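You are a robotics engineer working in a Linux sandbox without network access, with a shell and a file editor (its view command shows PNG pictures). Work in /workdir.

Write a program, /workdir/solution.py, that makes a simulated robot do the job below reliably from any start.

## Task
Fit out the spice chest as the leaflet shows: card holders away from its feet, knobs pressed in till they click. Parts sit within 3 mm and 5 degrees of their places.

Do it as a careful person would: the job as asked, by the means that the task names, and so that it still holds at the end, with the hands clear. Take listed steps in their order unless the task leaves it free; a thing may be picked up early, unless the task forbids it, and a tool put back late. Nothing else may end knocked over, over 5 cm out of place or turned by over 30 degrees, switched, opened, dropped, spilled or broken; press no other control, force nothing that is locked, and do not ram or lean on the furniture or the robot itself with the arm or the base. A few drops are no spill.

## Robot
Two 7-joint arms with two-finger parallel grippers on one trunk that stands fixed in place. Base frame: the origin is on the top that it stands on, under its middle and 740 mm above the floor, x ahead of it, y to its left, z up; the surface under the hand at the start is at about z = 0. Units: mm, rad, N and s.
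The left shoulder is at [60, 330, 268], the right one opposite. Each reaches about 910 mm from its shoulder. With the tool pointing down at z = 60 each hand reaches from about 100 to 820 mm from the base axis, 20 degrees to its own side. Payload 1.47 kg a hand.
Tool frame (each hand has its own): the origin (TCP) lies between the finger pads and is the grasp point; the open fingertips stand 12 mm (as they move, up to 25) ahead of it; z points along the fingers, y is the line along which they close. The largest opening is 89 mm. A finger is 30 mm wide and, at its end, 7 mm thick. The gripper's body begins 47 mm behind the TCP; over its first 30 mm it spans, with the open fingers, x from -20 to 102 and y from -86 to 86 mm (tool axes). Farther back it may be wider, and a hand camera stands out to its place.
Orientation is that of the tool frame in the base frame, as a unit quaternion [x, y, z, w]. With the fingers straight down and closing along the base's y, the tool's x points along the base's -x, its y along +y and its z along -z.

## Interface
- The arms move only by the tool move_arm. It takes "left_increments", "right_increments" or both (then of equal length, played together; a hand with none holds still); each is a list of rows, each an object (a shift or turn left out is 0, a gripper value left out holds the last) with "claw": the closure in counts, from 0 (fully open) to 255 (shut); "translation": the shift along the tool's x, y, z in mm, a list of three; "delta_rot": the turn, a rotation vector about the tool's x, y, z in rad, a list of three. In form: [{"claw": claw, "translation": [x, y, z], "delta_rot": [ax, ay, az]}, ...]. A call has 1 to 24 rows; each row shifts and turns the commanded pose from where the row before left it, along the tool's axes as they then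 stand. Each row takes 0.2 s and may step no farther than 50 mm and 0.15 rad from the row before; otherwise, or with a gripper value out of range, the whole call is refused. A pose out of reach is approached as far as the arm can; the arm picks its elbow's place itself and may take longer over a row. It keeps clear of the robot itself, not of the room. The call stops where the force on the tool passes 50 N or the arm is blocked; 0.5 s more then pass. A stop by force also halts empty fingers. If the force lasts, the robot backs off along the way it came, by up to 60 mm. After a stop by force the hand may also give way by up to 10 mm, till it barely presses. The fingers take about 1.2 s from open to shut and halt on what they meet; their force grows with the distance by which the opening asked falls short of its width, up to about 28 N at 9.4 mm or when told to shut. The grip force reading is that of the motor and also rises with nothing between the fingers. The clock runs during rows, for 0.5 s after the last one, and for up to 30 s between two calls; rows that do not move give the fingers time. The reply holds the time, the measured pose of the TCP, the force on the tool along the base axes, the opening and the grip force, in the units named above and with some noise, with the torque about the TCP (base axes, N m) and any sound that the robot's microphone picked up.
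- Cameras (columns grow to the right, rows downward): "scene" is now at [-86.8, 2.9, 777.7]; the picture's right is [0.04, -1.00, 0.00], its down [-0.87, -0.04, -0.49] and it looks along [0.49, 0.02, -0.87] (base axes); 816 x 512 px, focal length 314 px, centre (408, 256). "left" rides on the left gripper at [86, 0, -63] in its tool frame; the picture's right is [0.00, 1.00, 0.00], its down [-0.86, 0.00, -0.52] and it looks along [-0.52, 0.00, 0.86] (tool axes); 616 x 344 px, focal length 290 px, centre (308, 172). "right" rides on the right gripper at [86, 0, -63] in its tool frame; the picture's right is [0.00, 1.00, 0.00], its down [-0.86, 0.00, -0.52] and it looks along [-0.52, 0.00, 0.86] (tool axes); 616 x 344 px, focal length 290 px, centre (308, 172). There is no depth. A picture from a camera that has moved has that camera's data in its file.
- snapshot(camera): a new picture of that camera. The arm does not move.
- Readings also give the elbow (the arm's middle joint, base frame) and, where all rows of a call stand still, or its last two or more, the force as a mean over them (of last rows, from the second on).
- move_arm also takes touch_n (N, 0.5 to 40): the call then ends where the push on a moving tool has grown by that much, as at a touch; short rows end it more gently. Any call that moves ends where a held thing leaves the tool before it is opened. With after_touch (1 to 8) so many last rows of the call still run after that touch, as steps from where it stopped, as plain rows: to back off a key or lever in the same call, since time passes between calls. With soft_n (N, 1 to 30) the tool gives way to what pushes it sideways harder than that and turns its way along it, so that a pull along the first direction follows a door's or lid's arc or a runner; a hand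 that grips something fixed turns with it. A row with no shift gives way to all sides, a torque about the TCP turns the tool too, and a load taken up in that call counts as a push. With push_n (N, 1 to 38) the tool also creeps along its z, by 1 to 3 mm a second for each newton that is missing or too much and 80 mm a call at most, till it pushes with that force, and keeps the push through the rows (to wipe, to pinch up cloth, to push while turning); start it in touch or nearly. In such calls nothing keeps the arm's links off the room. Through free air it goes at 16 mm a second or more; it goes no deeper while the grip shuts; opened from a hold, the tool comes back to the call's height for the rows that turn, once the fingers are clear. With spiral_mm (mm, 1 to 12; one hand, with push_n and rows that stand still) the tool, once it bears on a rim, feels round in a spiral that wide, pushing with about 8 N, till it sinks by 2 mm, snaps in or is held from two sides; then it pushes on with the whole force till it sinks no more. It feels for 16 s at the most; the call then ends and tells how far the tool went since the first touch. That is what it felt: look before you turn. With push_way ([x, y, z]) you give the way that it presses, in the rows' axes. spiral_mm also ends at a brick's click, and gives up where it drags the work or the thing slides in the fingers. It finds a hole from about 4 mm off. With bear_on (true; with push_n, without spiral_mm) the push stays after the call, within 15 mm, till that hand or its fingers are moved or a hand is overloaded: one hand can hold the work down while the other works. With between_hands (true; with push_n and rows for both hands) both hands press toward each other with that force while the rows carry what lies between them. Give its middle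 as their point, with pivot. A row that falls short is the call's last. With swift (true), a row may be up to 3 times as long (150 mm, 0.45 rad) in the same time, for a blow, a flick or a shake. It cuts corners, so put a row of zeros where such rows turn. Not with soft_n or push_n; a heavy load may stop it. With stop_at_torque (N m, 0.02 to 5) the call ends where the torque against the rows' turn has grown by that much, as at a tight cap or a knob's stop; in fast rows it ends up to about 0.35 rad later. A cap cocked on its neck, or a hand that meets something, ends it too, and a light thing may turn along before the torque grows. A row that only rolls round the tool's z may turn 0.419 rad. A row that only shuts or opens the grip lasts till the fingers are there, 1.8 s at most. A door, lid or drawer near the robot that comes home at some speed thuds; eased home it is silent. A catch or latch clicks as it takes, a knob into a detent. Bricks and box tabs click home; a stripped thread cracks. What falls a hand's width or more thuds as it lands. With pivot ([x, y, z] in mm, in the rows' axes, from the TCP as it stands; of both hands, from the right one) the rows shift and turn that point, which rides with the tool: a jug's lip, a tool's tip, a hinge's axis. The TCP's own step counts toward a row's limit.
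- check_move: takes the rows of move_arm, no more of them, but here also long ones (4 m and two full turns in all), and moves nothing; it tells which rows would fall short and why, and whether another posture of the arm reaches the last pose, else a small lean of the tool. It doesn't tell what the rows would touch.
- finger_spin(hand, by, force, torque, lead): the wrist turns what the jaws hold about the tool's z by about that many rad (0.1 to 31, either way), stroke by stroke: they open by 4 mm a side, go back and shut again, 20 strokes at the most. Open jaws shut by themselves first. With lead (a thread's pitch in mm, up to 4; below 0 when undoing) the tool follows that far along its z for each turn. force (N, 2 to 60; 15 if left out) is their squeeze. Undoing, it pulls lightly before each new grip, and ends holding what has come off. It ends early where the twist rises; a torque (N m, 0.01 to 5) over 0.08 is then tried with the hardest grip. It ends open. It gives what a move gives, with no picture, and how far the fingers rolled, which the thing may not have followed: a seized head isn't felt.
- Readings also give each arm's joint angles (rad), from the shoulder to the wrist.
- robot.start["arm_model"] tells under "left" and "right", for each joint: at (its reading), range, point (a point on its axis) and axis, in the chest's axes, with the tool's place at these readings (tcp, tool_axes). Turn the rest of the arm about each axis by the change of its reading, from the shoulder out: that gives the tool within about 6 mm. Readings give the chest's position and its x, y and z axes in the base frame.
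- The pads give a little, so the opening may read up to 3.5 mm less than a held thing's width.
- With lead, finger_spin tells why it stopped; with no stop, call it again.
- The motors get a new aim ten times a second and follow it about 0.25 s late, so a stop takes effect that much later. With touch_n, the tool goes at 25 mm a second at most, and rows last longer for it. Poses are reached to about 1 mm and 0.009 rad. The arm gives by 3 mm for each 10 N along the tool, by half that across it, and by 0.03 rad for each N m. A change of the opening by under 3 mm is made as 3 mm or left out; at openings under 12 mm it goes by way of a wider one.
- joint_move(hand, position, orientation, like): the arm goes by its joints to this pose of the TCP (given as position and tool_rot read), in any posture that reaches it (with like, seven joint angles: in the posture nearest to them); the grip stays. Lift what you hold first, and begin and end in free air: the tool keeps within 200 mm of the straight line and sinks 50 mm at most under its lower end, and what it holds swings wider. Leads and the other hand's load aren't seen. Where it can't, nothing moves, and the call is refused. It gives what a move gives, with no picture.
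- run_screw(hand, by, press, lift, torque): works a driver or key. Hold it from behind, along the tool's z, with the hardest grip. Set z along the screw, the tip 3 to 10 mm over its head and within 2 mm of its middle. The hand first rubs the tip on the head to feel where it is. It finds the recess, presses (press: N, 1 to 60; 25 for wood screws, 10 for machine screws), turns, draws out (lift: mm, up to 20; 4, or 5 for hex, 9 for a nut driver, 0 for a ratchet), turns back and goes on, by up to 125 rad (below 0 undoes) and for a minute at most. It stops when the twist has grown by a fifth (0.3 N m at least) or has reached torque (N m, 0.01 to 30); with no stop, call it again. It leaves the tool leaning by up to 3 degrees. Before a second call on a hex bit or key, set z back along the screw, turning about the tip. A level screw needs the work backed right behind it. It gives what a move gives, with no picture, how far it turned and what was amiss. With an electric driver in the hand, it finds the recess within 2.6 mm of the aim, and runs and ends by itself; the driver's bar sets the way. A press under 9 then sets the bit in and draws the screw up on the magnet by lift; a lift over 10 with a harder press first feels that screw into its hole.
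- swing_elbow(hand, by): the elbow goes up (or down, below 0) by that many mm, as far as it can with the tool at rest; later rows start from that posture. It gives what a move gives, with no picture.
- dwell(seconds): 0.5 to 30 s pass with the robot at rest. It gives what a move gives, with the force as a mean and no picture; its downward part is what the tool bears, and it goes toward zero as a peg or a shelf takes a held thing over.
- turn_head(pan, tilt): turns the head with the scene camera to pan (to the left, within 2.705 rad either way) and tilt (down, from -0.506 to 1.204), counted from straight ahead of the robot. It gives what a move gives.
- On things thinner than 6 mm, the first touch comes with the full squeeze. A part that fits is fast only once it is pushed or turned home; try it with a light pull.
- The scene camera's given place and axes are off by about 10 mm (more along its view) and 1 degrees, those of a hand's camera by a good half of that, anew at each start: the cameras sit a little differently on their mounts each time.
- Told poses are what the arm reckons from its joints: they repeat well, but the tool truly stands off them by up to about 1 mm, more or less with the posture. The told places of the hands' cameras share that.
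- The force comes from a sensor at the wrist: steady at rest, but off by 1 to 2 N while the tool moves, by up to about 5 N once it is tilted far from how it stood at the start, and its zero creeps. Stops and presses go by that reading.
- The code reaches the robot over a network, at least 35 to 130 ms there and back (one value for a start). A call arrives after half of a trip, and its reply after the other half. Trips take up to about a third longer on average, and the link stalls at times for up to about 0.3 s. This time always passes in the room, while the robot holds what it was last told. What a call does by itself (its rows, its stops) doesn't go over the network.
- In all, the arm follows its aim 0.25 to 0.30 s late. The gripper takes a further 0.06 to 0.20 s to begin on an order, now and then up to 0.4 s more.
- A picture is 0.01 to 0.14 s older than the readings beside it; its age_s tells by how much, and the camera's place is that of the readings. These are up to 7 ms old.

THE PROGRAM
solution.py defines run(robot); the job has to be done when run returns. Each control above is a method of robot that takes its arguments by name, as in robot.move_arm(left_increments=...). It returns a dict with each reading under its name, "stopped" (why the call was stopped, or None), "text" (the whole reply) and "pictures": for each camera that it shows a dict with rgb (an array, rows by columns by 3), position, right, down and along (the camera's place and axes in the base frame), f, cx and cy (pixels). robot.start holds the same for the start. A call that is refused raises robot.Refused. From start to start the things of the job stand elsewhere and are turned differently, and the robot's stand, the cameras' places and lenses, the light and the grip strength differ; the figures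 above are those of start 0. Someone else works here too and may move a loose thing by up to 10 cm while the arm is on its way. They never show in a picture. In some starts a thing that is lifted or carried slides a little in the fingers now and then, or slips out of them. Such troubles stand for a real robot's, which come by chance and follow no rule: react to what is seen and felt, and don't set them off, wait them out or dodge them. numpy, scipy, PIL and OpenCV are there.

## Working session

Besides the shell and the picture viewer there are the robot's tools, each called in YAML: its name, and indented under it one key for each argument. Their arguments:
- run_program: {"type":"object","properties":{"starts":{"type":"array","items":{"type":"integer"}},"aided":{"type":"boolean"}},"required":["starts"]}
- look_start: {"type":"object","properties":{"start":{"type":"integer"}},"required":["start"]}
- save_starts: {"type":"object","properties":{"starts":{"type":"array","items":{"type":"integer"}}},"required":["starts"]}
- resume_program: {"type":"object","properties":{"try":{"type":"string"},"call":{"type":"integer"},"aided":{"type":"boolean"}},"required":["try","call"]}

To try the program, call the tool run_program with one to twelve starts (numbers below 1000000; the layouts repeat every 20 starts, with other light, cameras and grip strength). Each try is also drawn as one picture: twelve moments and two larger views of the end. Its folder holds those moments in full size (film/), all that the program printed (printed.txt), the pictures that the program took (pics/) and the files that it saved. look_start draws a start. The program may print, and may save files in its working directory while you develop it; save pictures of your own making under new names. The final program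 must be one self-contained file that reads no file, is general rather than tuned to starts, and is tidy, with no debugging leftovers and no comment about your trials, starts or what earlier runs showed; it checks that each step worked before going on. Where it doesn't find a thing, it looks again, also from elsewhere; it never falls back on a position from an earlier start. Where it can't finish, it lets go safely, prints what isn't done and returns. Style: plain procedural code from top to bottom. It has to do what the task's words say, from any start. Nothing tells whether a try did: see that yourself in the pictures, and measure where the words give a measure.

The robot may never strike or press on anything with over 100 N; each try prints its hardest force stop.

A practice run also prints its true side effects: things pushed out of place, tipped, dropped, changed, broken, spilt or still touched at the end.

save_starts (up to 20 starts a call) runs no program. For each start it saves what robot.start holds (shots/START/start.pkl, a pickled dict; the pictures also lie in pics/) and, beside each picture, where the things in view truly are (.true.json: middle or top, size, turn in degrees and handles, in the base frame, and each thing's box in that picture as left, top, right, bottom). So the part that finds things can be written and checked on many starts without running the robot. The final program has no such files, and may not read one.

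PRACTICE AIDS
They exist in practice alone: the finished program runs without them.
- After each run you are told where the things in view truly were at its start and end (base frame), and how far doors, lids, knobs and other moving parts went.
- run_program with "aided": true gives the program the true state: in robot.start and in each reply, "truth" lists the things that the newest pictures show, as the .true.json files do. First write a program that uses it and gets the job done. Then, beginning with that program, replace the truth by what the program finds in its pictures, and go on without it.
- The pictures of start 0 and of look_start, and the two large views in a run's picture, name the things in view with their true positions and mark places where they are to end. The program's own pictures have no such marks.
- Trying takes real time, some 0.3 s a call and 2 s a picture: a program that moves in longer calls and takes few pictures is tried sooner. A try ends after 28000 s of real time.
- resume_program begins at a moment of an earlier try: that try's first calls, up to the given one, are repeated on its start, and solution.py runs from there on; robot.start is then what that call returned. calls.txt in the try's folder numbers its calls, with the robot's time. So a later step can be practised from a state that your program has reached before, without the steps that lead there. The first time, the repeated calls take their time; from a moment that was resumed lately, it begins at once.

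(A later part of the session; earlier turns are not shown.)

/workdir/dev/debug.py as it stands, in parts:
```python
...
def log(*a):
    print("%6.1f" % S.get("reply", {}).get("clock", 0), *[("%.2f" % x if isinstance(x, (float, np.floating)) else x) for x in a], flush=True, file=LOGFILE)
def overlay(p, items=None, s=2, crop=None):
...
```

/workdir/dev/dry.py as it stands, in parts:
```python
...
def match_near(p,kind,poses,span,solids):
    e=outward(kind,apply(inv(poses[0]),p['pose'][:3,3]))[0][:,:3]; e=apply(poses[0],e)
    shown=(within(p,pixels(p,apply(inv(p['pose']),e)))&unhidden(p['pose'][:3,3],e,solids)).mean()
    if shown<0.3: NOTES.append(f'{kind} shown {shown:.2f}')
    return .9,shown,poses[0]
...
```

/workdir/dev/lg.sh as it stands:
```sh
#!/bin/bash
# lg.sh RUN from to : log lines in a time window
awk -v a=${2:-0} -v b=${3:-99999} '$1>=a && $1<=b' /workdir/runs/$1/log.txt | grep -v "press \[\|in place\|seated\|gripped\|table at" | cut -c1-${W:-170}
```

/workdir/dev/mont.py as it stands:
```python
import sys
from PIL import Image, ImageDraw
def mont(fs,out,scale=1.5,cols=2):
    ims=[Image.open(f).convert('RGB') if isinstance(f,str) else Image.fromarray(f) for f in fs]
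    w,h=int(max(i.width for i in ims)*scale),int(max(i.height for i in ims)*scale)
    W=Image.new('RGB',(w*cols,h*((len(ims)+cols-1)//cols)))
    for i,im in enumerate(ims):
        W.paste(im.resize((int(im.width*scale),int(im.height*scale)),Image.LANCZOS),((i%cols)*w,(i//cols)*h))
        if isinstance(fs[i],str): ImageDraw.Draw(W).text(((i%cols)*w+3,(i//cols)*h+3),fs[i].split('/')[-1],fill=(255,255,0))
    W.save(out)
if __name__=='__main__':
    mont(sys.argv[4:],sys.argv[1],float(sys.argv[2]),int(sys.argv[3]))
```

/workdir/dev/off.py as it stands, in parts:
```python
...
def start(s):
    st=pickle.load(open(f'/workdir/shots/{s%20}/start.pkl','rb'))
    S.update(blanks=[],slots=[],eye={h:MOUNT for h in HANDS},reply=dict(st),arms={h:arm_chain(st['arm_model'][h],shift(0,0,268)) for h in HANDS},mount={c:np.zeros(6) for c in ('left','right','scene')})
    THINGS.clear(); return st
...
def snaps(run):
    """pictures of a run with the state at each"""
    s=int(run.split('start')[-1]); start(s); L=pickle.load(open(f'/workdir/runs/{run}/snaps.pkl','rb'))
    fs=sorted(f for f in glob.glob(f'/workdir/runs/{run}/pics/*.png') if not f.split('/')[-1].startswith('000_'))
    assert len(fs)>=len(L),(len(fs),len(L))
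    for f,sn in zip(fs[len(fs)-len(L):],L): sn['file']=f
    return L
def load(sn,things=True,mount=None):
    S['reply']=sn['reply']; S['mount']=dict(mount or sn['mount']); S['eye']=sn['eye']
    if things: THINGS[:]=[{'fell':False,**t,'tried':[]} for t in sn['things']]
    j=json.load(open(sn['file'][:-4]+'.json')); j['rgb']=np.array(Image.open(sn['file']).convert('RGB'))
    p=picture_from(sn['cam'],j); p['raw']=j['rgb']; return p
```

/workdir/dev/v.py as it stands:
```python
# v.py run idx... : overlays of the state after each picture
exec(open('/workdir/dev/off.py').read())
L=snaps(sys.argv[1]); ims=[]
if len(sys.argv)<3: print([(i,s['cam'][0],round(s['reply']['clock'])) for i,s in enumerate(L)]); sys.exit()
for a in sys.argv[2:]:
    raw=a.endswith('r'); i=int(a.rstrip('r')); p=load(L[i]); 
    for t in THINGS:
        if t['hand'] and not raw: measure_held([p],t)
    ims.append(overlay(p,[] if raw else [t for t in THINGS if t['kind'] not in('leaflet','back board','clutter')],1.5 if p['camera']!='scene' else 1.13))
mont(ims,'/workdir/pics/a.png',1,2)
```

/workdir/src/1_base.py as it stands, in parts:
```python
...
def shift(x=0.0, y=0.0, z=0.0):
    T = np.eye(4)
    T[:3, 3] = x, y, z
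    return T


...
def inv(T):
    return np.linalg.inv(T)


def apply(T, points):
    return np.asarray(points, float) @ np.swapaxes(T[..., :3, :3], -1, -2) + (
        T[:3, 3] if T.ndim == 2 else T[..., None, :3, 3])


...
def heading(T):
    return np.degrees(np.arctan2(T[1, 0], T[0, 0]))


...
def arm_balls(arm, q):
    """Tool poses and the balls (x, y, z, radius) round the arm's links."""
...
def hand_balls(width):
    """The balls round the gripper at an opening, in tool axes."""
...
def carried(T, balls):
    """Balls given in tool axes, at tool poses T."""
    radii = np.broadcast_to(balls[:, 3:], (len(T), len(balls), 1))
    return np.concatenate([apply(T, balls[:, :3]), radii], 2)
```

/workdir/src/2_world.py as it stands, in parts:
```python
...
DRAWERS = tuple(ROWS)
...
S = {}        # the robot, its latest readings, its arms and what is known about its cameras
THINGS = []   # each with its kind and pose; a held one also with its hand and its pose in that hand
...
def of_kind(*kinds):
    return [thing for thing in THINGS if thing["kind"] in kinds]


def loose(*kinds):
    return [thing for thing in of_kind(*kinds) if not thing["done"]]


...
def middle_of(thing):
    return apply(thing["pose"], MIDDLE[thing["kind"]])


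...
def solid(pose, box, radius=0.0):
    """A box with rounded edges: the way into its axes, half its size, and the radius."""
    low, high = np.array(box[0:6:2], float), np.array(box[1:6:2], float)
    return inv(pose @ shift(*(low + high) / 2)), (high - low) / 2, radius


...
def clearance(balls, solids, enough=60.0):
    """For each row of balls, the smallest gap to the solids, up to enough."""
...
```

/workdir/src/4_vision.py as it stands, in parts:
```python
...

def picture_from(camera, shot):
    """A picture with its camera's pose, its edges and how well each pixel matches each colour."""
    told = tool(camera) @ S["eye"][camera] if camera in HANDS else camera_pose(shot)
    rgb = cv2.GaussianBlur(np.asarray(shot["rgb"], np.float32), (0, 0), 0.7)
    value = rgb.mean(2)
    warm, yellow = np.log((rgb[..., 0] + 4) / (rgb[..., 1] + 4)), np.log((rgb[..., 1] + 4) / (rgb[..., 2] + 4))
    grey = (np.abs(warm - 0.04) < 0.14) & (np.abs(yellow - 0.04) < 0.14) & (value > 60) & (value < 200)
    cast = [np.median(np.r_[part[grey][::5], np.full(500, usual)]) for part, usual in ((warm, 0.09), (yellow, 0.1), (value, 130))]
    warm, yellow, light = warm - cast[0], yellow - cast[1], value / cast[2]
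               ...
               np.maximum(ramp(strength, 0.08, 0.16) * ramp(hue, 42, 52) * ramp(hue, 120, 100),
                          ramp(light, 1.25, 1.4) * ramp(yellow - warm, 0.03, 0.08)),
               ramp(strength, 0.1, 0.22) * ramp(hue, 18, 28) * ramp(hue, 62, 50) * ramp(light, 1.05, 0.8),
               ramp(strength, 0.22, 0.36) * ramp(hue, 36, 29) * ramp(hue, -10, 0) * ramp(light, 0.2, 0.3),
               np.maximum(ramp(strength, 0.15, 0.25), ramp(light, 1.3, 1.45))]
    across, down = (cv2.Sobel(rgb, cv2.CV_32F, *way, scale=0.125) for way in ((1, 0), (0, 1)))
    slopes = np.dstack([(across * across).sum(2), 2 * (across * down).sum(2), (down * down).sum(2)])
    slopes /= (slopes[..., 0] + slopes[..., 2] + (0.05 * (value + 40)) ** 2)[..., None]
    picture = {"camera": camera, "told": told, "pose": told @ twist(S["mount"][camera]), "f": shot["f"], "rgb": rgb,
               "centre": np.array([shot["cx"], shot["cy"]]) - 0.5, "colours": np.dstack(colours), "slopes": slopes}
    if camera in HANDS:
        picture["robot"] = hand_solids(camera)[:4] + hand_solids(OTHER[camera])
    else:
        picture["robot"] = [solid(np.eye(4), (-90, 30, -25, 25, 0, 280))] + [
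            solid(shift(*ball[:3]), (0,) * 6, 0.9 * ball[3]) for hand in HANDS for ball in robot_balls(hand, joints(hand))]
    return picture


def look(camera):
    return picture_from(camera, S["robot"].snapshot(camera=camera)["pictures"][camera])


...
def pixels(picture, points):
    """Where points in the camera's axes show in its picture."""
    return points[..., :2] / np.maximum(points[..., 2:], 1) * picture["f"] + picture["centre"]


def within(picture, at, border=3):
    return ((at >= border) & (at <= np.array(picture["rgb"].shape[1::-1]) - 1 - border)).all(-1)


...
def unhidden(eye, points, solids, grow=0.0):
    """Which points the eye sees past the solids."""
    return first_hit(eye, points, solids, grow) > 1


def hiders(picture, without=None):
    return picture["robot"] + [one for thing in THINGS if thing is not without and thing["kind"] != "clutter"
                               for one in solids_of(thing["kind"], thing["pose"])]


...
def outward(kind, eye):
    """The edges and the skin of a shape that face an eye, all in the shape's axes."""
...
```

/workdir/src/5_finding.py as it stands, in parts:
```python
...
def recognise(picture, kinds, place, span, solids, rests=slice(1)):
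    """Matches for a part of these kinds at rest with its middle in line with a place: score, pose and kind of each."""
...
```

```bash
cd /workdir && cat > /tmp/t2.py <<'EOF'
exec(open('/workdir/dev/off.py').read())
import re
start(5)
def feats(hand,q,w=88.7):
    arm=S['arms'][hand]; T,B=arm_balls(arm,q); B=B[0]; H=carried(T,hand_balls(w))[0]
    def d(a,b): return (np.linalg.norm(a[:,None,:3]-b[None,:,:3],axis=2)-a[:,None,3]-b[None,:,3]).min()
    base=[solid(shift(*arm['shoulder']),(0,0,0,0,-268,0),50)]
    ped=[solid(np.eye(4), (-150, 25, -15, 15, 0, 800), 20)]
    return np.array([d(H,B[:10]),d(B[19:],B[:8]),clearance(H[None],base,300)[0],clearance(B[None,17:],base,300)[0],clearance(H[None],ped,300)[0],clearance(B[None],ped,300)[0]]),T[0]
for run,hand in (('025_start5','right'),('025_start19','right'),('025_start14','left')):
    seen=set()
    for l in open(f'/workdir/runs/{run}/log.txt'):
        if 'refused' in l:
            a,b=[np.array(x.split(),float) for x in re.findall(r'\[([^\]]*)\]',l)]
            for tag,q in (('at ',a),('REF',b)):
                if tuple(q) in seen: continue
                seen.add(tuple(q)); f,T=feats(hand,q); print(run[4:],tag,q,f.round(),T[:3,3].round(),T[:3,2])
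EOF
python3 /tmp/t2.py
```

```text
start5 at  [ 0.73 -0.86  0.35  2.53  0.22  1.79  0.93] [ 43. 146.  65. 170.  69.  73.] [ 101. -168.  270.] [-0.17 -0.3  -0.94]
start5 REF [ 0.07 -0.84  1.    2.62  0.37  1.88  2.64] [-13.  71.  49. 139.  84.  55.] [  90. -210.  186.] [-0.35 -0.62 -0.71]
start5 at  [ 0.61 -0.78  0.47  2.56  0.21  1.81  1.19] [ 21. 126.  53. 159.  77.  76.] [ 104. -184.  243.] [-0.21 -0.44 -0.87]
start5 REF [ 0.38 -0.86  0.6   2.59  0.26  1.84  1.61] [ -0. 105.  45. 148.  86.  83.] [ 110. -197.  233.] [-0.25 -0.45 -0.86]
start5 REF [ 0.27 -0.87  0.86  2.6   0.29  1.88  2.2 ] [ -2.  82.  57. 142.  78.  38.] [  92. -207.  211.] [-0.21 -0.61 -0.76]
start5 at  [-0.05 -0.78  0.33  2.16  0.28  1.95  1.07] [110. 232. 143. 261. 196. 162.] [ 221. -197.  383.] [-0.22 -0.01 -0.97]
start5 REF [ 0.31 -1.31  0.99  2.76  0.82  1.76  2.64] [-12.  59.  64. 109.  30.  19.] [  58. -135.  147.] [-0.12 -0.23 -0.97]
start5 at  [ 0.05 -0.79  0.43  2.29  0.33  1.92  1.32] [ 71. 195. 116. 230. 153. 154.] [ 185. -168.  332.] [-0.31 -0.09 -0.95]
start5 at  [ 0.03 -0.98  0.57  2.43  0.46  1.89  1.72] [ 42. 151. 114. 198. 112. 115.] [ 146. -147.  291.] [-0.26 -0.11 -0.96]
start5 at  [ 0.28 -1.24  0.77  2.65  0.65  1.81  2.21] [ -0.  91.  56. 147.  40.  40.] [  74. -131.  212.] [-0.13 -0.17 -0.98]
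start19 at  [ 0.6  -1.07 -0.25  2.17 -0.15  2.01 -1.29] [122. 250. 122. 250. 249. 179.] [ 203. -339.  424.] [-0.03  0.08 -1.  ]
start19 REF [ 1.2  -1.35 -0.5   2.84 -0.3   1.91 -2.57] [-19.  70. -19.  70. 187. 215.] [ 140. -294.  207.] [-0.3  -0.17 -0.94]
start19 at  [ 0.75 -1.04 -0.31  2.3  -0.22  2.   -1.52] [ 91. 215.  91. 215. 237. 186.] [ 210. -333.  370.] [-0.16 -0.03 -0.99]
start19 at  [ 0.77 -1.18 -0.36  2.46 -0.23  1.98 -1.75] [ 55. 171.  55. 171. 238. 187.] [ 190. -337.  327.] [-0.19  0.01 -0.98]
start19 at  [ 1.09 -1.34 -0.43  2.72 -0.3   1.95 -2.31] [ 15. 100.  15. 100. 219. 207.] [ 163. -309.  248.] [-0.23 -0.11 -0.97]
start19 at  [-0.73 -1.47  0.18  2.57  0.39  1.94 -0.15] [ 38. 132.  60. 149. 248.  31.] [ 190. -295.  335.] [ 0.17  0.09 -0.98]
start19 REF [-0.61 -1.4   0.37  2.59  0.39  2.01  1.45] [-24. 104.  42. 136. 210.  52.] [ 175. -265.  296.] [-0.09  0.04 -1.  ]
start19 REF [-0.41 -1.36  0.43  2.74  0.41  1.96  2.04] [-22.  63.   9.  99. 177.  98.] [ 156. -256.  241.] [-0.23  0.04 -0.97]
start19 REF [-0.56 -1.31  0.35  2.71  0.31  2.02  1.91] [-51.  70.  22.  96. 206.  68.] [ 147. -286.  255.] [-0.28  0.09 -0.95]
start19 REF [-0.61 -1.29  0.33  2.69  0.46  1.93  1.75] [-13.  88.  39. 119. 213.  60.] [ 190. -266.  265.] [-0.13  0.21 -0.97]
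start14 at  [ 1.47 -0.69  1.02  2.81  0.29  1.45  2.55] [ 17.  73.  34. 126.  91.  64.] [-15. 229. 113.] [ 0.55  0.32 -0.77]
start14 REF [ 1.51 -1.27  1.17  2.31  0.24  2.14  1.53] [ -1. 125.  77. 199. 189. 238.] [-95. 308. 266.] [ 0.8  -0.02 -0.6 ]
start14 at  [ 1.52 -0.8   0.91  2.76  0.24  1.61  2.5 ] [ 14.  70.  32. 124.  93.  67.] [-12. 231. 154.] [ 0.56  0.32 -0.76]
start14 REF [ 1.54 -1.34  1.1   2.28  0.21  2.24  1.5 ] [ -6. 124.  80. 198. 211. 241.] [-87. 332. 288.] [ 0.79 -0.01 -0.61]
start14 at  [ 1.52 -0.81  0.91  2.76  0.25  1.61  2.49] [ 13.  70.  32. 124.  93.  68.] [-14. 231. 154.] [ 0.55  0.31 -0.77]
start14 REF [ 1.54 -1.35  1.09  2.28  0.21  2.24  1.5 ] [ -5. 124.  80. 198. 211. 241.] [-86. 332. 289.] [ 0.79 -0.02 -0.62]
start14 REF [ 1.47 -1.49  0.1   2.34 -0.31  1.85  1.47] [117. 222. 117. 222. 169. 231.] [128. 251. 454.] [ 0.41 -0.36 -0.84]
```

```bash
cd /workdir && python3 dev/v.py 025_start14 82r 87r
```

```text
(no output)
```

View /workdir/pics/a.png

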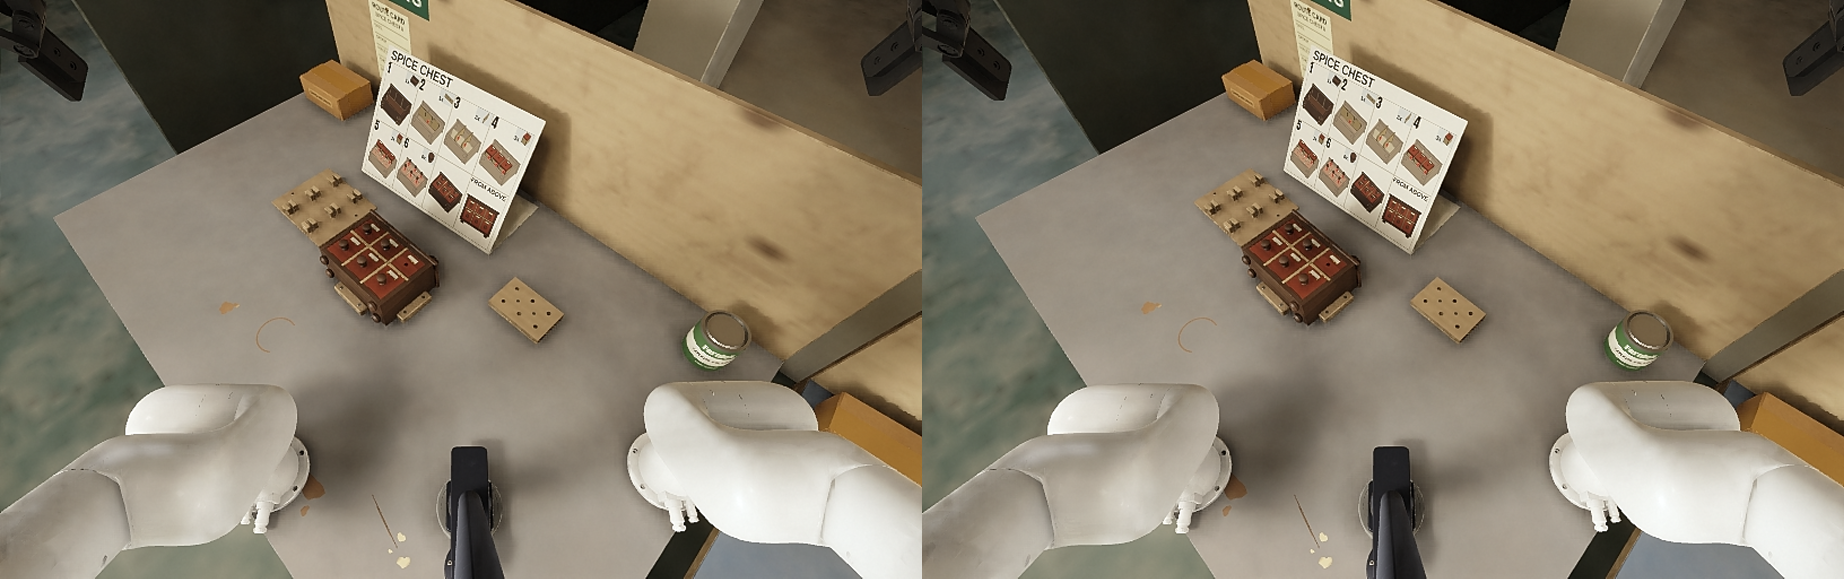

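```bash
cd /workdir && cat > /tmp/t3.py <<'EOF'
exec(open('/workdir/dev/off.py').read())
src=open('/workdir/src/4_vision.py').read()
exec(src[src.index('def picture_from'):src.index('def look')].replace('picture = {','picture = {"hsl":np.dstack([hue,strength,light]),'))
for run in sorted(glob.glob('/workdir/runs/025_*')):
    L=snaps(run.split('/')[-1]); out={}
    for sn in L[-14:]:
        p=load(sn); cam='head' if p['camera']=='scene' else 'hand'
        for t in THINGS:
            if t['done'] and t['kind'] in DRAWERS+('knob',):
                sk=outward(t['kind'],apply(inv(t['pose']),p['pose'][:3,3]))[1]
                sk=sk[(sk[:,2]>10)] if t['kind']=='knob' else sk[(sk[:,2]==0)&(sk[:,1]<-12)]
                P=apply(t['pose'],sk[:,:3]); at=pixels(p,apply(inv(p['pose']),P)); ok=within(p,at)&unhidden(p['pose'][:3,3],P,hiders(p,t),2 if t['kind']=='knob' else 0)
                at=np.round(at[ok]).astype(int)
                out.setdefault((cam,t['kind']=='knob'),[]).append(np.c_[p['hsl'][at[:,1],at[:,0]],p['colours'][at[:,1],at[:,0]][:,4:6]])
    print(run[-7:],*[f"{k[0]} {'K' if k[1] else 'F'} hue{np.percentile(np.vstack(v)[:,0],[15,85]).round()} s{np.median(np.vstack(v)[:,1]):.2f} d,r{np.vstack(v)[:,3:].mean(0)} |" for k,v in sorted(out.items()) if len(np.vstack(v))])
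EOF
python3 /tmp/t3.py | tr -s ' ' | sed 's/\. / /g'
```

```text
start11 hand F hue[22 28.] s0.69 d,r[0.71 0.98] | hand K hue[40 47.] s0.43 d,r[0.96 0 ] |
start13 hand F hue[11 25.] s0.48 d,r[0.33 0.92] | hand K hue[35 44.] s0.40 d,r[0.94 0.02] | head F hue[24 29.] s0.80 d,r[0.83 0.96] | head K hue[32 42.] s0.50 d,r[0.96 0.11] |
start14 hand F hue[41 57.] s0.27 d,r[0.79 0 ] | hand K hue[37 50.] s0.41 d,r[0.97 0.01] | head F hue[23 27.] s0.78 d,r[0.66 0.99] | head K hue[34 42.] s0.45 d,r[0.99 0.08] |
start15 hand F hue[13 24.] s0.54 d,r[0.24 0.93] | hand K hue[33 43.] s0.38 d,r[0.95 0.05] | head F hue[22 26.] s0.77 d,r[0.62 0.99] | head K hue[31 41.] s0.45 d,r[0.97 0.19] |
start16 hand F hue[18 24.] s0.67 d,r[0.36 0.99] | hand K hue[37 44.] s0.41 d,r[0.97 0.01] | head F hue[24 32.] s0.63 d,r[0.81 0.87] | head K hue[35 41.] s0.39 d,r[1 0.07] |
start17 hand F hue[23 29.] s0.71 d,r[0.78 0.97] | hand K hue[42 49.] s0.46 d,r[0.98 0 ] | head F hue[25 31.] s0.61 d,r[0.86 0.91] | head K hue[35 44.] s0.39 d,r[0.98 0.04] |
start19 hand F hue[-8 81.] s0.19 d,r[0.24 0.21] | hand K hue[-85 104.] s0.18 d,r[0.23 0.11] | head F hue[23 31.] s0.74 d,r[0.74 0.85] | head K hue[31 44.] s0.42 d,r[0.91 0.18] |
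_start2 hand F hue[22 26.] s0.68 d,r[0.58 0.94] | hand K hue[38 45.] s0.44 d,r[0.95 0 ] | head F hue[21 29.] s0.61 d,r[0.6 0.96] | head K hue[31 39.] s0.40 d,r[0.95 0.18] |
_start5 hand F hue[19 24.] s0.68 d,r[0.4 0.99] | hand K hue[37 45.] s0.43 d,r[0.99 0.02] | head F hue[23 32.] s0.79 d,r[0.74 0.85] | head K hue[33 42.] s0.42 d,r[0.99 0.11] |
_start7 hand F hue[22 27.] s0.73 d,r[0.63 0.98] | hand K hue[39 46.] s0.43 d,r[0.98 0 ] | head F hue[26 31.] s0.67 d,r[0.91 0.86] | head K hue[36 45.] s0.42 d,r[1 0.03] |
```

```bash
cd /workdir && W=170 dev/lg.sh 025_start5 1119 1502 | grep -v "chest \|room\|peck\|touch\|HEARD" | head -50; python3 dev/v.py 025_start5 | tr -d ' ' | grep -o "([0-9]*,'.',1[01][0-9][0-9])" | tr '\n' ' '
```

```text
1133.1    before grip knob 0.89 1.00 [ 0.5  -0.29  0.11] 0.87
1152.0    put down at 0.50
1161.4    part? knob 0.55 [1032.5  267.5   10. ] [1055.85  263.22    6.85] [-0.97 -0.    0.24]
1161.4    part? knob 0.55 [555.  242.5  10. ] [538.85 253.42   6.85] [-0.97 -0.    0.24]
1161.4    part? knob 0.60 [532.5 265.   10. ] [538.52 252.1    6.85] [-0.97 -0.    0.24]
1161.4    part? knob 0.73 [ 314.1  -138.58   32.  ] [ 348.48 -154.98   24.85] [-0.97  0.    0.24]
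1179.9 inspect knob -> knob 0.92 [187.83 107.11   6.85] [-0.97  0.    0.24] -30
1179.9 PLAN knob right True 1.09 [187.83 107.11   6.85] [-0.97  0.    0.24] -> [446.45 204.59  80.  ] [-0. -0.  1.] lean 38 width 19.00
1186.6    before grip knob 0.92 1.00 [-0.57  0.6  -0.09] 0.33
1200.0    held knob 0.67 0.98 [-0.04 -0.07 -0.99] [ 0.05  1.4  -0.04]
1233.4 DONE knob
1246.5 inspect knob -> knob 0.61 [ 354.63 -147.22    6.85] [-0.97  0.    0.24] -119
1253.8 inspect knob -> knob 0.61 [ 349.58 -156.07   22.  ] [ 0.  0. -1.] 39
1265.8 inspect knob -> knob 0.60 [ 349.58 -156.07   22.  ] [ 0.  0. -1.] 39
1269.9 inspect knob -> knob 0.91 [188.89  -0.59   6.85] [-0.97 -0.    0.24] 1
1269.9 PLAN knob left True 1.16 [188.89  -0.59   6.85] [-0.97 -0.    0.24] -> [319.13 162.28  80.  ] [-0.  0.  1.] lean 38 width 19.00
1283.1    before grip knob 0.90 1.00 [-1.55  0.25  0.01] 0.02
1296.8    held knob 0.71 0.92 [-0.46  0.08 -0.23] [-0.07  0.79  0.05]
1316.1 DONE knob
1320.9    part? knob 0.56 [997.5 275.   10. ] [1014.45  272.      6.85] [-0.97  0.    0.24]
1320.9    part? knob 0.56 [977.5 292.5  10. ] [974.93 296.79   6.85] [-0.97  0.    0.24]
1320.9    part? knob 0.72 [ 314.1  -138.58   32.  ] [ 348.71 -154.09   24.85] [-0.97 -0.    0.24]
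1338.0 inspect knob -> knob 0.64 [ 349.55 -156.37   22.  ] [-0. -0. -1.] -142
1344.2 inspect knob -> knob 0.62 [ 349.55 -156.37   22.  ] [-0. -0. -1.] -142
1354.3 inspect knob -> knob 0.61 [ 349.57 -156.34   22.  ] [ 0. -0. -1.] -33
1357.8 inspect knob -> knob 0.88 [ 358.43 -144.04    6.85] [-0.97 -0.    0.24] -120
1357.8 PLAN knob right False 7.69 [ 358.43 -144.04    6.85] [-0.97 -0.    0.24] -> [ 411.76 -193.21    6.85] [-0.97  0.    0.24] lean 15 width 29.78
1364.7    before grip knob 0.88 0.91 [0.24 0.36 0.31] 0.06
1381.2    put down at 0.53
1396.5 inspect knob -> knob 0.83 [ 411.63 -192.09    6.85] [-0.97  0.    0.24] -148
1396.5 PLAN knob left True 1.09 [ 411.63 -192.09    6.85] [-0.97  0.    0.24] -> [361.52 119.82  80.  ] [-0.  0.  1.] lean 38 width 19.00
1412.0    before grip knob 0.75 1.00 [-1.77 -0.37 -0.19] 0.46
1428.0    held knob 0.66 0.63 [-1.01  0.39  0.71] [-0.05 22.9   0.04]
1428.0 TROUBLE the knob has slid too far in the fingers
1437.9    put down at 2.90
1452.9 inspect knob -> knob 0.88 [189.26   0.44   6.85] [-0.97 -0.    0.24] -2
1452.9 PLAN knob right True 1.15 [189.26   0.44   6.85] [-0.97 -0.    0.24] -> [361.52 119.82  80.  ] [-0. -0.  1.] lean 38 width 19.00
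1465.3    before grip knob 0.90 1.00 [ 1.18 -0.47  0.07] 1.45
1479.0    held knob 0.83 0.89 [ 0.16  0.09 -1.06] [-0.07  1.23  0.05]
1499.3 DONE knob
(85,'l',1006) (86,'l',1021) (87,'s',1044) (88,'l',1050) (89,'l',1056) (90,'l',1064) (91,'s',1073) (92,'l',1089) (93,'l',1096) (94,'r',1107) (95,'l',1119) (96,'r',1133) (97,'s',1161) (98,'r',1180) (99,'r',1187) 
```

```bash
cd /workdir && python3 dev/v.py 025_start5 88r 89r 92r 93r 94r 86r
```

```text
(no output)
```

View /workdir/pics/a.png

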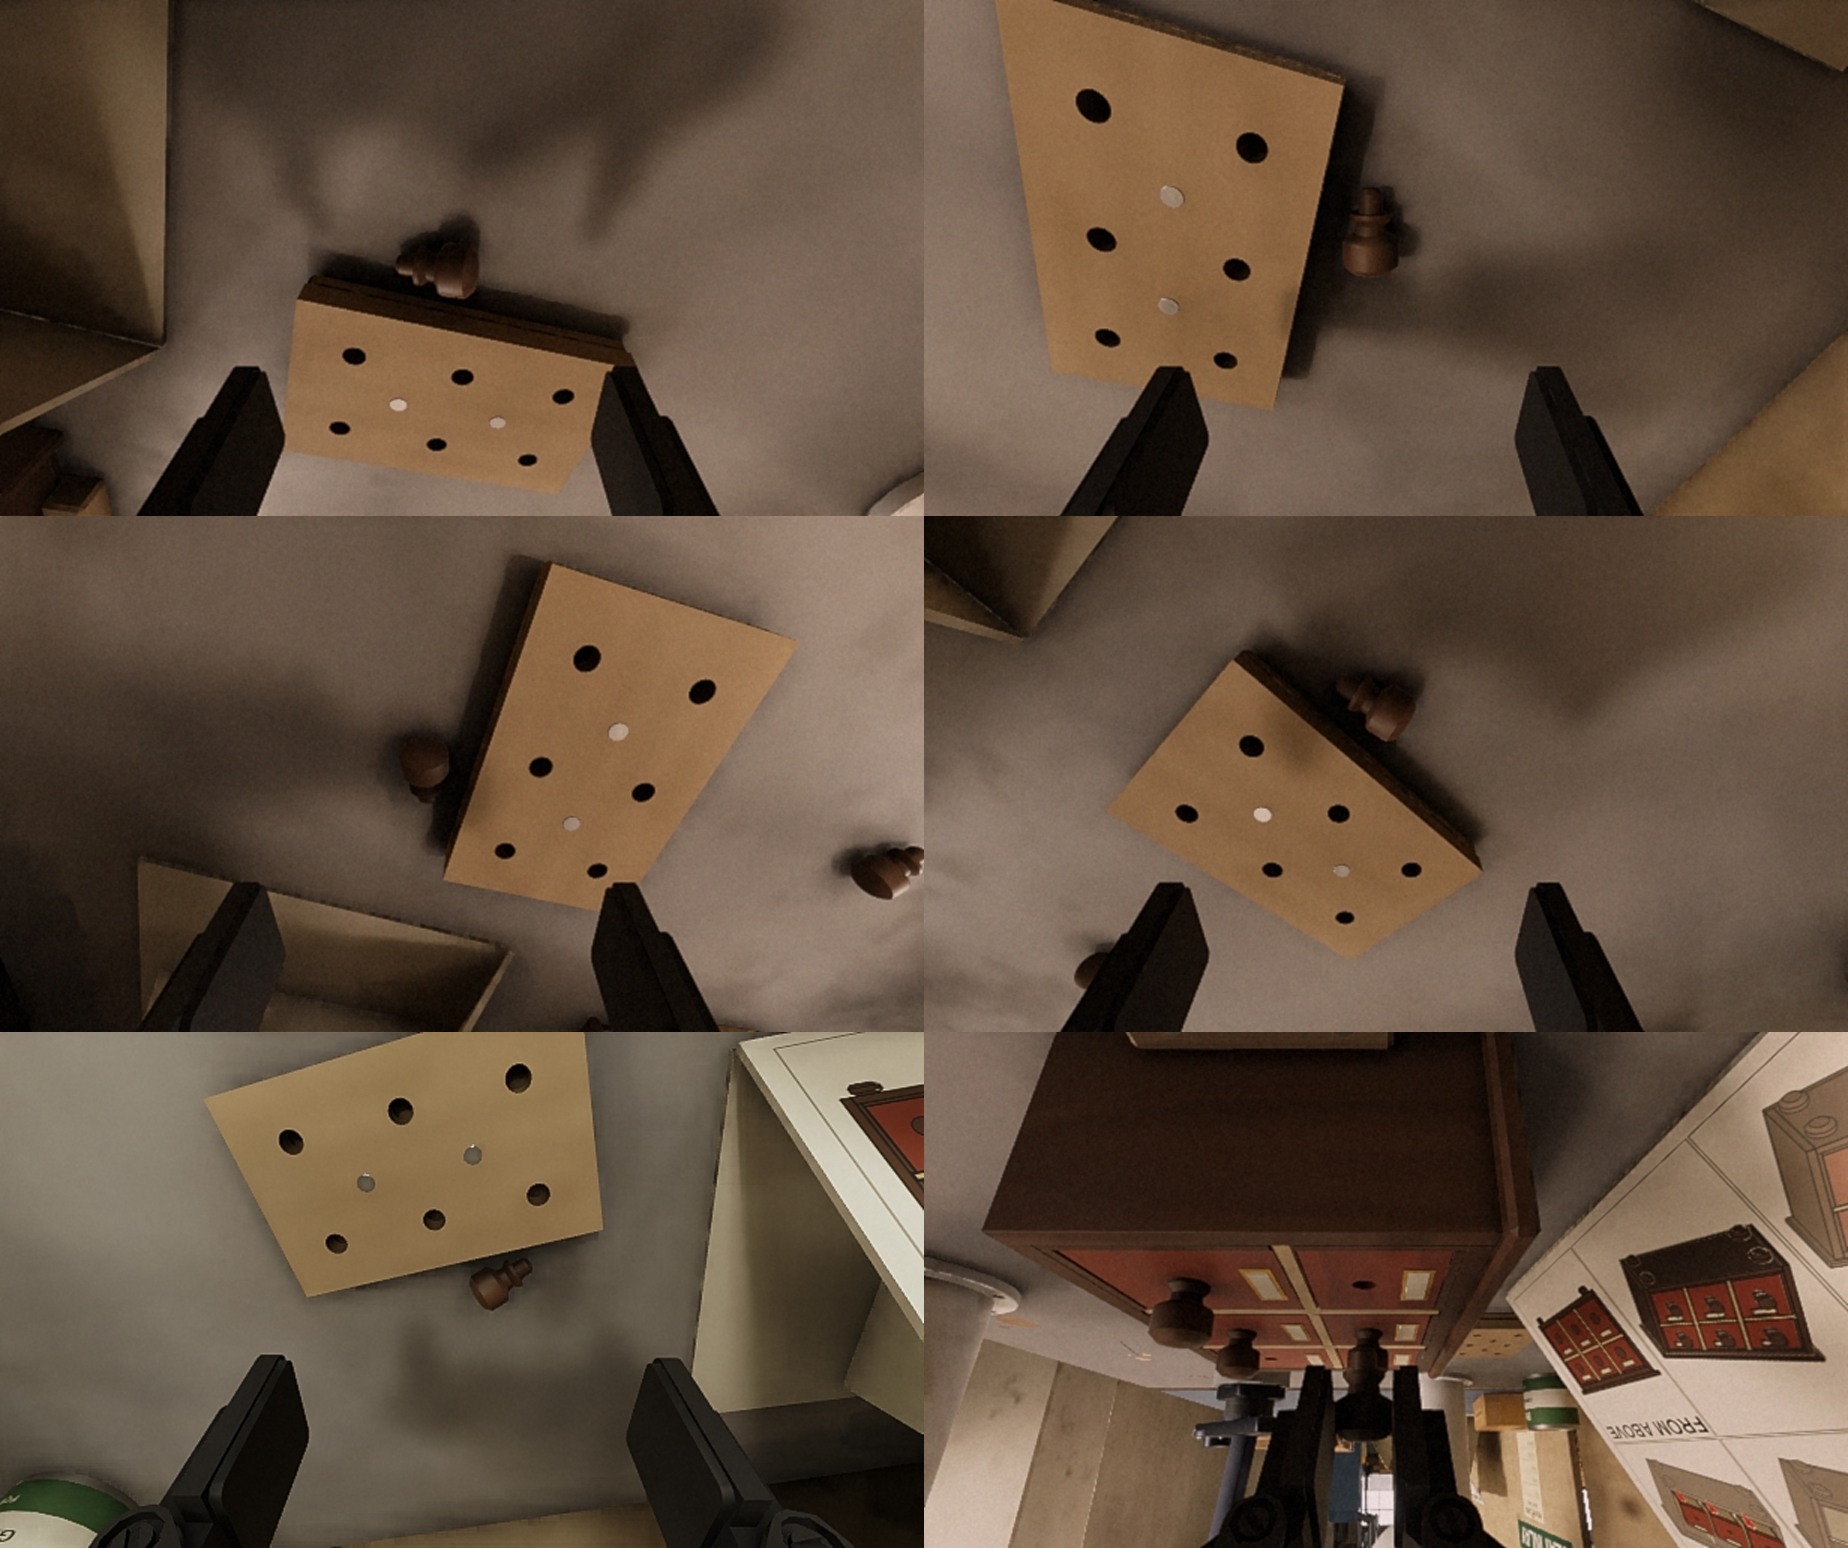

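```bash
cd /workdir && cat > /tmp/t4.py <<'EOF'
exec(open('/workdir/dev/off.py').read())
L=snaps('025_start5'); true=[t for t in L[91]['things'] if t['kind']=='knob' and np.linalg.norm(t['pose'][:2,3]-[357,-143])<5][0]['pose']
ims=[]
for i in (88,89,90,92,93,94):
    p=load(L[i]); th=min(loose('knob'),key=lambda t:np.linalg.norm(t['pose'][:2,3]-[357,-143])); sol=hiders(p,th)
    f=sorted(recognise(p,('knob',),middle_of(th),20,sol,slice(None)),key=lambda m:-m[0])
    s,sh,P=match_near(p,'knob',[true],4,sol)
    print(i,middle_of(th),'true %.2f %.2f'%(s,sh),P[:3,3],[('%.2f'%m[0],m[1][:3,3].round().tolist(),round(heading(m[1]))) for m in f[:3]])
    p2=dict(p); p2['raw']=np.dstack([p['colours'][...,4]*255,p['slopes']@[255,0,255],p['rgb'][...,2]]); ims.append(overlay(p2,[('knob',P)],2,300))
mont(ims,'/workdir/pics/a.png',1,6)
EOF
python3 /tmp/t4.py
```

```text
88 [ 354.   -159.48   10.23] true 0.76 0.85 [ 357.27 -143.39    6.85] [('0.76', [357.0, -143.0, 7.0], -118), ('0.65', [355.0, -144.0, 7.0], -86), ('0.63', [349.0, -155.0, 7.0], 54)]
89 [ 354.   -159.48   10.23] true 0.77 0.90 [ 357.17 -142.93    6.85] [('0.77', [357.0, -143.0, 7.0], -121), ('0.67', [350.0, -161.0, 7.0], 65), ('0.64', [354.0, -151.0, 22.0], -54)]
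90 [ 354.   -159.48   10.23] true 0.59 0.45 [ 357.11 -142.86    6.85] [('0.59', [357.0, -143.0, 7.0], -122), ('0.56', [351.0, -159.0, 7.0], 86), ('0.55', [350.0, -159.0, 7.0], 81)]
92 [ 350.82 -155.34   10.23] true 0.52 0.37 [ 354.3  -146.01    6.85] [('0.52', [353.0, -159.0, 7.0], 94), ('0.51', [354.0, -146.0, 7.0], -114), ('0.44', [345.0, -156.0, 7.0], 57)]
93 [ 350.82 -155.34   10.23] true 0.72 0.80 [ 356.76 -143.07    6.85] [('0.72', [357.0, -143.0, 7.0], -119), ('0.65', [354.0, -154.0, 22.0], -54), ('0.63', [342.0, -153.0, 7.0], -5)]
94 [ 350.82 -155.34   10.23] true 0.75 0.72 [ 358.55 -143.75    6.85] [('0.75', [359.0, -144.0, 7.0], -120), ('0.57', [348.0, -169.0, 7.0], 74), ('0.56', [348.0, -170.0, 7.0], 77)]
```

View /workdir/pics/a.png

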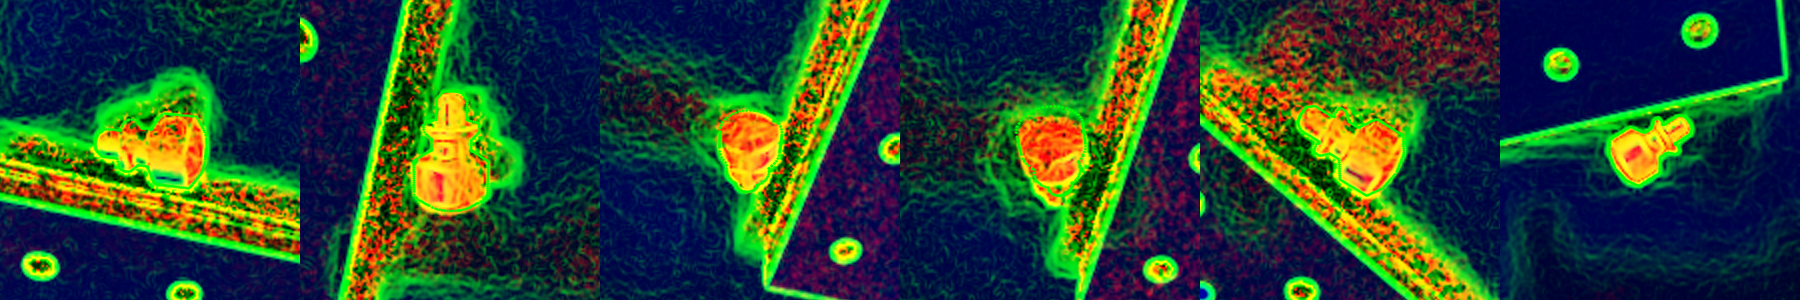

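```bash
cd /workdir && cat > /tmp/t5.py <<'EOF'
exec(open('/workdir/dev/off.py').read())
for run in sorted(glob.glob('/workdir/runs/025_*')):
    L=snaps(run.split('/')[-1]); T={t['kind']:t['pose'] for t in L[-1]['things']}; C=T['chest']
    print(run[-7:],*[f"{k} {(inv(C)@T[k])[:2,3].round(1)} {heading(inv(C)@T[k]):.1f}" for k in ('block','rack','leaflet','back board') if k in T],[(inv(C)@t['pose'])[:2,3].round().tolist() for t in L[-1]['things'] if t['kind']=='clutter'])
L=snaps('025_start5')
for i in (88,89,90,92,93,94):
    p=load(L[i]); b=of_kind('block')[0]; s,sh,P=match_near(p,'block',[b['pose']],14,hiders(p,b)); C=of_kind('chest')[0]['pose']; print(i,s,sh,(inv(C)@P)[:3,3],heading(inv(C)@P))
EOF
python3 /tmp/t5.py | tr -s ' '
```

```text
start11 block [275.5 158. ] -0.6 rack [-266.2 43.9] -0.3 leaflet [-12.8 216.4] 2.3 back board [-30.6 421.8] 0.0 [[378.0, -546.0], [-27.0, -659.0], [577.0, 340.0]]
start13 block [275.6 159.3] 0.3 rack [-262.4 41.8] -0.1 leaflet [-87.2 192.8] 6.9 back board [ 22. 425.2] -0.2 [[-481.0, 276.0], [-674.0, 3.0], [573.0, 317.0]]
start14 block [276.1 160.1] 0.2 rack [-263.2 42. ] 0.1 leaflet [-91.9 213.6] 4.8 back board [ 68.6 423.3] 0.6 [[-481.0, 276.0], [573.0, 315.0]]
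start15 block [276.4 160.4] 0.2 rack [-262.6 41.9] 0.2 leaflet [-106.1 218.9] 2.7 back board [ 22. 427.7] 0.3 [[-486.0, 283.0], [-686.0, 16.0]]
start16 block [275.2 155.9] -0.2 rack [-266.5 44.6] -0.8 leaflet [-37.7 211.7] -2.7 back board [-39. 421.1] -0.4 [[378.0, -566.0], [-28.0, -669.0], [567.0, 321.0]]
start17 block [276.5 159.3] -0.1 rack [-265.6 43.8] -0.2 leaflet [-10.7 219.4] 7.9 back board [ 13.3 424.2] -0.3 [[378.0, -546.0], [-27.0, -650.0], [576.0, 339.0]]
start19 block [273.8 158. ] 0.3 rack [-260.1 40. ] 0.0 leaflet [-139.5 206.8] -0.3 back board [ 8.6 407.4] 1.0 [[-480.0, 276.0], [-680.0, 36.0]]
_start2 block [275.1 157.8] -0.3 rack [-264.4 43.6] -0.2 leaflet [ 13.8 222.9] 1.7 back board [-42.2 419.2] -0.1 [[558.0, 321.0], [388.0, -556.0], [-37.0, -669.0]]
_start5 block [276.2 161.4] 0.4 rack [-265.3 43.1] 0.6 leaflet [-59. 181.5] -4.2 back board [ 22.3 429.6] 0.4 [[-523.0, 305.0]]
_start7 block [274.1 157.2] -0.2 rack [-265.7 44.3] -0.2 leaflet [-39.2 208.5] -2.2 back board [-37.2 420.6] -0.1 [[378.0, -565.0], [-28.0, -679.0], [566.0, 332.0]]
88 0.7683498704385957 0.8629493464052288 [275.73 157.03 -0. ] -0.12093819098591808
89 0.8699456221006053 0.9132185810438045 [275.5 156.57 -0. ] -0.12223857526473023
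90 0.841465829091674 0.879730773474567 [275.1 156.56 -0. ] -0.09880231125692573
92 0.8698585915501328 0.9125565486042149 [275.4 156.46 -0. ] -0.1511239416951691
93 0.8445907831906787 0.9618055555555556 [275.78 156.47 -0. ] -0.01424492343970045
94 0.9200209601267034 0.9323818897637794 [275.24 158.15 -0. ] -0.2536458634722969
```

```bash
cd /workdir && W=130 dev/lg.sh 025_start17 545 760 | awk '/peck/{n++; if(n%4!=1) next} {print}' | head -40; echo; grep -n TROUBLE runs/025_start19/log.txt; W=130 dev/lg.sh 025_start19 1170 1340 | awk '/peck/{n++; if(n%5!=1) next} {print}' | head -30
```

```text
 555.3 inspect shallow drawer -> shallow drawer 0.32 [689.99 363.34  74.  ] [-0. -0.  1.] 84
 559.8 inspect shallow drawer -> shallow drawer 0.70 [665.02 366.49  74.99] [ 0.1  -0.01  0.99] 158
 576.5 inspect shallow drawer -> shallow drawer 0.70 [665.02 366.49  74.99] [ 0.1  -0.01  0.99] 158
 576.5 PLAN shallow drawer left True 1.35 [665.02 366.49  74.99] [ 0.1  -0.01  0.99] -> [459.93  74.2   80.  ] [-0. -0.  1.] lean 
 592.1    before grip shallow drawer 0.77 1.00 [-0.6   0.56  0.13] 3.23
 607.6    chest 0.76 [-0.41 -0.91 -0.28] [-0.2   0.05 -0.14]
 607.6    held shallow drawer 0.49 0.35 [ 3.05 -0.16  0.65] [ 0.09  0.32 -0.08]
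 607.6    room 4.48 short 19.15
 611.3    peck 0 at 53.54 [-0.2 -0.2  0.1] True
 622.1    peck 4 at 54.04 [-0.1  0.   0.2] True
 633.2    peck 8 at 53.74 [-0.4  0.  -0.1] True
 636.9    chest 0.74 [-0.89 -0.78 -0.58] [-0.13  0.03 -0.08]
 636.9    held shallow drawer 0.51 0.36 [ 1.81 -0.12  0.66] [ 0.15  1.64 -0.06]
 636.9    room 4.53 short 19.71
 646.1    peck 2 at 53.08 [-0.2 -0.1  0.2] True
 657.0    peck 6 at 53.28 [-0.1 -0.1  0.2] True
 666.3    chest 0.76 [-0.69 -0.67 -0.93] [-0.16  0.07 -0.13]
 666.3    held shallow drawer 0.49 0.38 [-7.41  0.06 18.47] [ 0.1  17.96 -0.06]
 666.3    room 4.96 short 9.27
 672.2    peck 0 at 52.61 [-0.4  0.   0.8] True
 682.7    peck 4 at 52.81 [-0.4  0.1  0.6] True
 693.3    peck 8 at 53.01 [-0.2 -0.1  0.7] True
 696.0 TROUBLE the shallow drawer does not go in
 698.7    held shallow drawer 0.54 0.35 [2.34 0.09 0.16] [ 0.23  0.64 -0.25]
 705.7    put down at 3.31
 720.5 inspect shallow drawer -> shallow drawer 0.89 [ 394.85 -200.75   74.  ] [-0.  0.  1.] 0
 720.5 PLAN shallow drawer left True 0.44 [ 394.85 -200.75   74.  ] [-0.  0.  1.] -> [459.93  74.2   80.  ] [-0. -0.  1.] lean 0 w
 728.5    before grip shallow drawer 0.83 1.00 [ 0.82 -0.52  0.73] 0.67
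 738.5    chest 0.77 [-0.71 -1.3  -0.09] [-0.2   0.04  0.04]
 738.5    held shallow drawer 0.63 0.83 [ 1.36 -0.11  6.01] [ 0.11  0.58 -0.  ]
 738.5    room 4.20 short 13.66
 756.7    touch -0.78 True

107: 430.1 TROUBLE the deep drawer is no longer where it was
358:1325.1 TROUBLE the knob does not go in
385:1395.2 TROUBLE no free way for the arm
430:1549.1 TROUBLE the knob does not go in
1170.2    peck 6 at 6.39 [0.8 0.  1.1] True
1178.8    chest 0.86 [0.15 0.6  0.13] [-0.25 -0.02  0.09]
1178.8    held knob 0.81 0.89 [-0.26 -0.18  2.43] [ 0.28  1.83 -0.17]
1178.8    room 4.97 short 0.38
1191.8    touch 0.42 True
1195.8    HEARD snap
1199.1 DONE knob
1209.4 inspect knob -> knob 0.88 [280.53 188.08   6.85] [-0.97  0.    0.24] -79
1209.4 PLAN knob right True 1.35 [280.53 188.08   6.85] [-0.97  0.    0.24] -> [431.62 120.14  80.  ] [-0. -0.  1.] lean 53 width 
1220.2    before grip knob 0.86 1.00 [ 0.14 -0.29 -0.11] 0.39
1235.5    chest 0.75 [0.16 0.55 0.14] [-0.02  0.06  0.15]
1235.5    held knob 0.82 0.74 [ 0.24  0.01 -0.33] [ 0.01 -2.06 -0.  ]
1235.5    room 7.49 short 0.00
1239.7    peck 0 at 6.26 [0.5 0.  1.9] True
1254.2    peck 5 at 1.56 [0.3 0.3 2.1] True
1265.3    chest 0.89 [ 0.23 -0.05  0.14] [ 0.01 -0.04  0.3 ]
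1265.3    held knob 0.82 0.78 [ 1.49 -0.01 -1.48] [ 0.03  1.68 -0.01]
1265.3    room 5.89 short 0.00
1268.2    peck 0 at 8.16 [0.7 0.3 1.9] True
1281.8    peck 5 at 8.36 [0.5 0.3 2. ] True
1296.5    chest 0.77 [1.31 0.31 0.28] [-0.04  0.03  0.13]
1296.5    held knob 0.86 0.79 [ 1.05  0.13 -1.28] [-0.    3.68  0.01]
1296.5    room 5.47 short 0.00
1300.1    peck 0 at 6.50 [0.6 1.  2.2] True
1313.6    peck 5 at 8.00 [0.7 0.4 2.1] True
1325.1 TROUBLE the knob does not go in
1337.2    put down at 0.76
```

```bash
cd /workdir && cat dev/pecks.py; for r in runs/025_*; do echo -n "${r:9} "; awk '/PLAN/{k=substr($3,1,1) substr($4,1,1); if($3=="knob"){k="K" substr($4,1,1) $(NF-2)}; n=0} /peck/{n++} /seated|TROUBLE the.*go in/{printf "%s:%d%s ", k, n, ($2=="TROUBLE"?"!":"")} END{print ""}' $r/log.txt; done; python3 dev/v.py 025_start17 | tr -d ' ' | grep -o "([0-9]*,'.',[56][0-9][0-9])" | tr '\n' ' '; python3 dev/v.py 025_start19 | tr -d ' ' | grep -o "([0-9]*,'.',1[1-5][0-9][0-9])" | tr '\n' ' '
```

```text
import sys,glob,re
for f in sorted(sum((glob.glob(f'/workdir/runs/{a}*/log.txt') for a in sys.argv[1:]),[])):
    out=[];n=0;held=''
    for l in open(f):
        if 'PLAN' in l: n=0; kind=' '.join(l.split()[2:4]); kind=''.join(w[:2] for w in kind.split())
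        if 'peck' in l: n+=1
        if 'DONE' in l: out.append(f'{kind}:{n}')
        if 'TROUBLE' in l: out.append(f'!{n}')
    print(f.split('/')[-2],' '.join(out))
start11 ld:1 sd:5 sd:1 dd:1 dd:1 dd:1 sd:1 sd:1 sd:1 Kr38:1 Kl38:1 Kl38:1 Kl38:1 Kl38:1 Kl38:4 
start13 ld:1 sd:1 sd:1 dd:1 dd:1 dd:1 sd:1 sd:1 sd:1 Kl38:2 Kl45:1 Kr38:1 Kr38:1 Kl38:1 Kl38:12 
start14 ld:1 sd:1 sd:2 dd:1 dd:1 dd:1 sd:1 sd:1 sd:1 Kr38:1 Kl38:1 Kl38:1 Kl38:1 Kl38:4 
start15 ld:1 sd:1 sd:7 dd:1 dd:1 dd:1 sd:1 sd:1 sd:1 Kr38:1 Kr38:1 Kr38:1 Kl38:24 Kl38:2 Kl38:1 
start16 ld:1 sd:6 sd:1 dd:1 dd:1 dd:1 sd:1 sd:1 sd:1 Kl38:3 Kl38:1 Kr38:1 Kl38:1 Kr38:1 Kr38:1 
start17 ld:1 sd:1 sd:1 dd:1 dd:1 dd:1 sd:1 sd:1 sd:30! sd:1 Kl38:1 Kl45:1 Kl38:1 Kl38:1 Kr38:8 Kl38:7 
start19 ld:1 sd:1 sd:2 dd:1 dd:1 dd:1 sd:1 sd:1 sd:1 Kl38:1 Kr38:2 Kl38:1 Kr38:2 Kr38:21 Kr53:30! Kr53:30! Kr38:6 
start2 ld:1 sd:1 sd:1 dd:1 dd:1 dd:1 sd:1 sd:1 sd:1 Kl38:1 Kl38:5 Kr38:11 Kl38:1 Kr38:3 Kl38:1 
start5 ld:1 sd:2 sd:1 dd:1 dd:1 dd:1 sd:1 sd:1 sd:1 Kl38:1 Kr38:1 Kr38:1 Kr38:5 Kl38:1 Kr38:1 
start7 ld:1 sd:1 sd:1 dd:1 dd:1 dd:1 sd:1 sd:1 sd:1 Kr38:1 Kr38:1 Kl38:1 Kl38:1 Kl38:9 Kr38:1 
(45,'l',500) (46,'l',507) (47,'l',520) (48,'s',548) (49,'s',550) (50,'l',555) (51,'l',560) (52,'l',576) (53,'l',592) (54,'l',608) (55,'l',637) (56,'l',666) (57,'l',699) (104,'r',1105) (105,'r',1120) (106,'r',1151) (107,'r',1179) (108,'r',1188) (109,'s',1205) (110,'r',1209) (111,'r',1220) (112,'r',1236) (113,'r',1265) (114,'r',1296) (115,'s',1348) (116,'l',1383) (117,'l',1395) (118,'s',1435) (119,'r',1441) (120,'r',1449) (121,'r',1463) (122,'r',1492) (123,'r',1521) (124,'s',1572) (125,'r',1576) (126,'r',1586) 
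```

```bash
cd /workdir && python3 dev/v.py 025_start17 50r 51r 53r 54 && cp pics/a.png pics/b.png && python3 dev/v.py 025_start19 112 113 121 122
```

```text
 607.6    held shallow drawer 0.49 0.35 [ 3.05 -0.16  0.65] [ 0.09  0.32 -0.08]
1235.5    held knob 0.78 0.81 [ 1.04 -0.21  2.61] [ 0.13 17.22 -0.06]
1265.3    held knob 0.77 0.79 [ 3.23 -0.17  0.82] [ 0.09  6.74 -0.04]
1462.7    held knob 0.04 0.20 [20.17  0.06 19.04] [-0.04 17.51  0.03]
1491.6    held knob 0.23 0.19 [16.85 -0.06 16.29] [ 0.04 30.24 -0.03]
```

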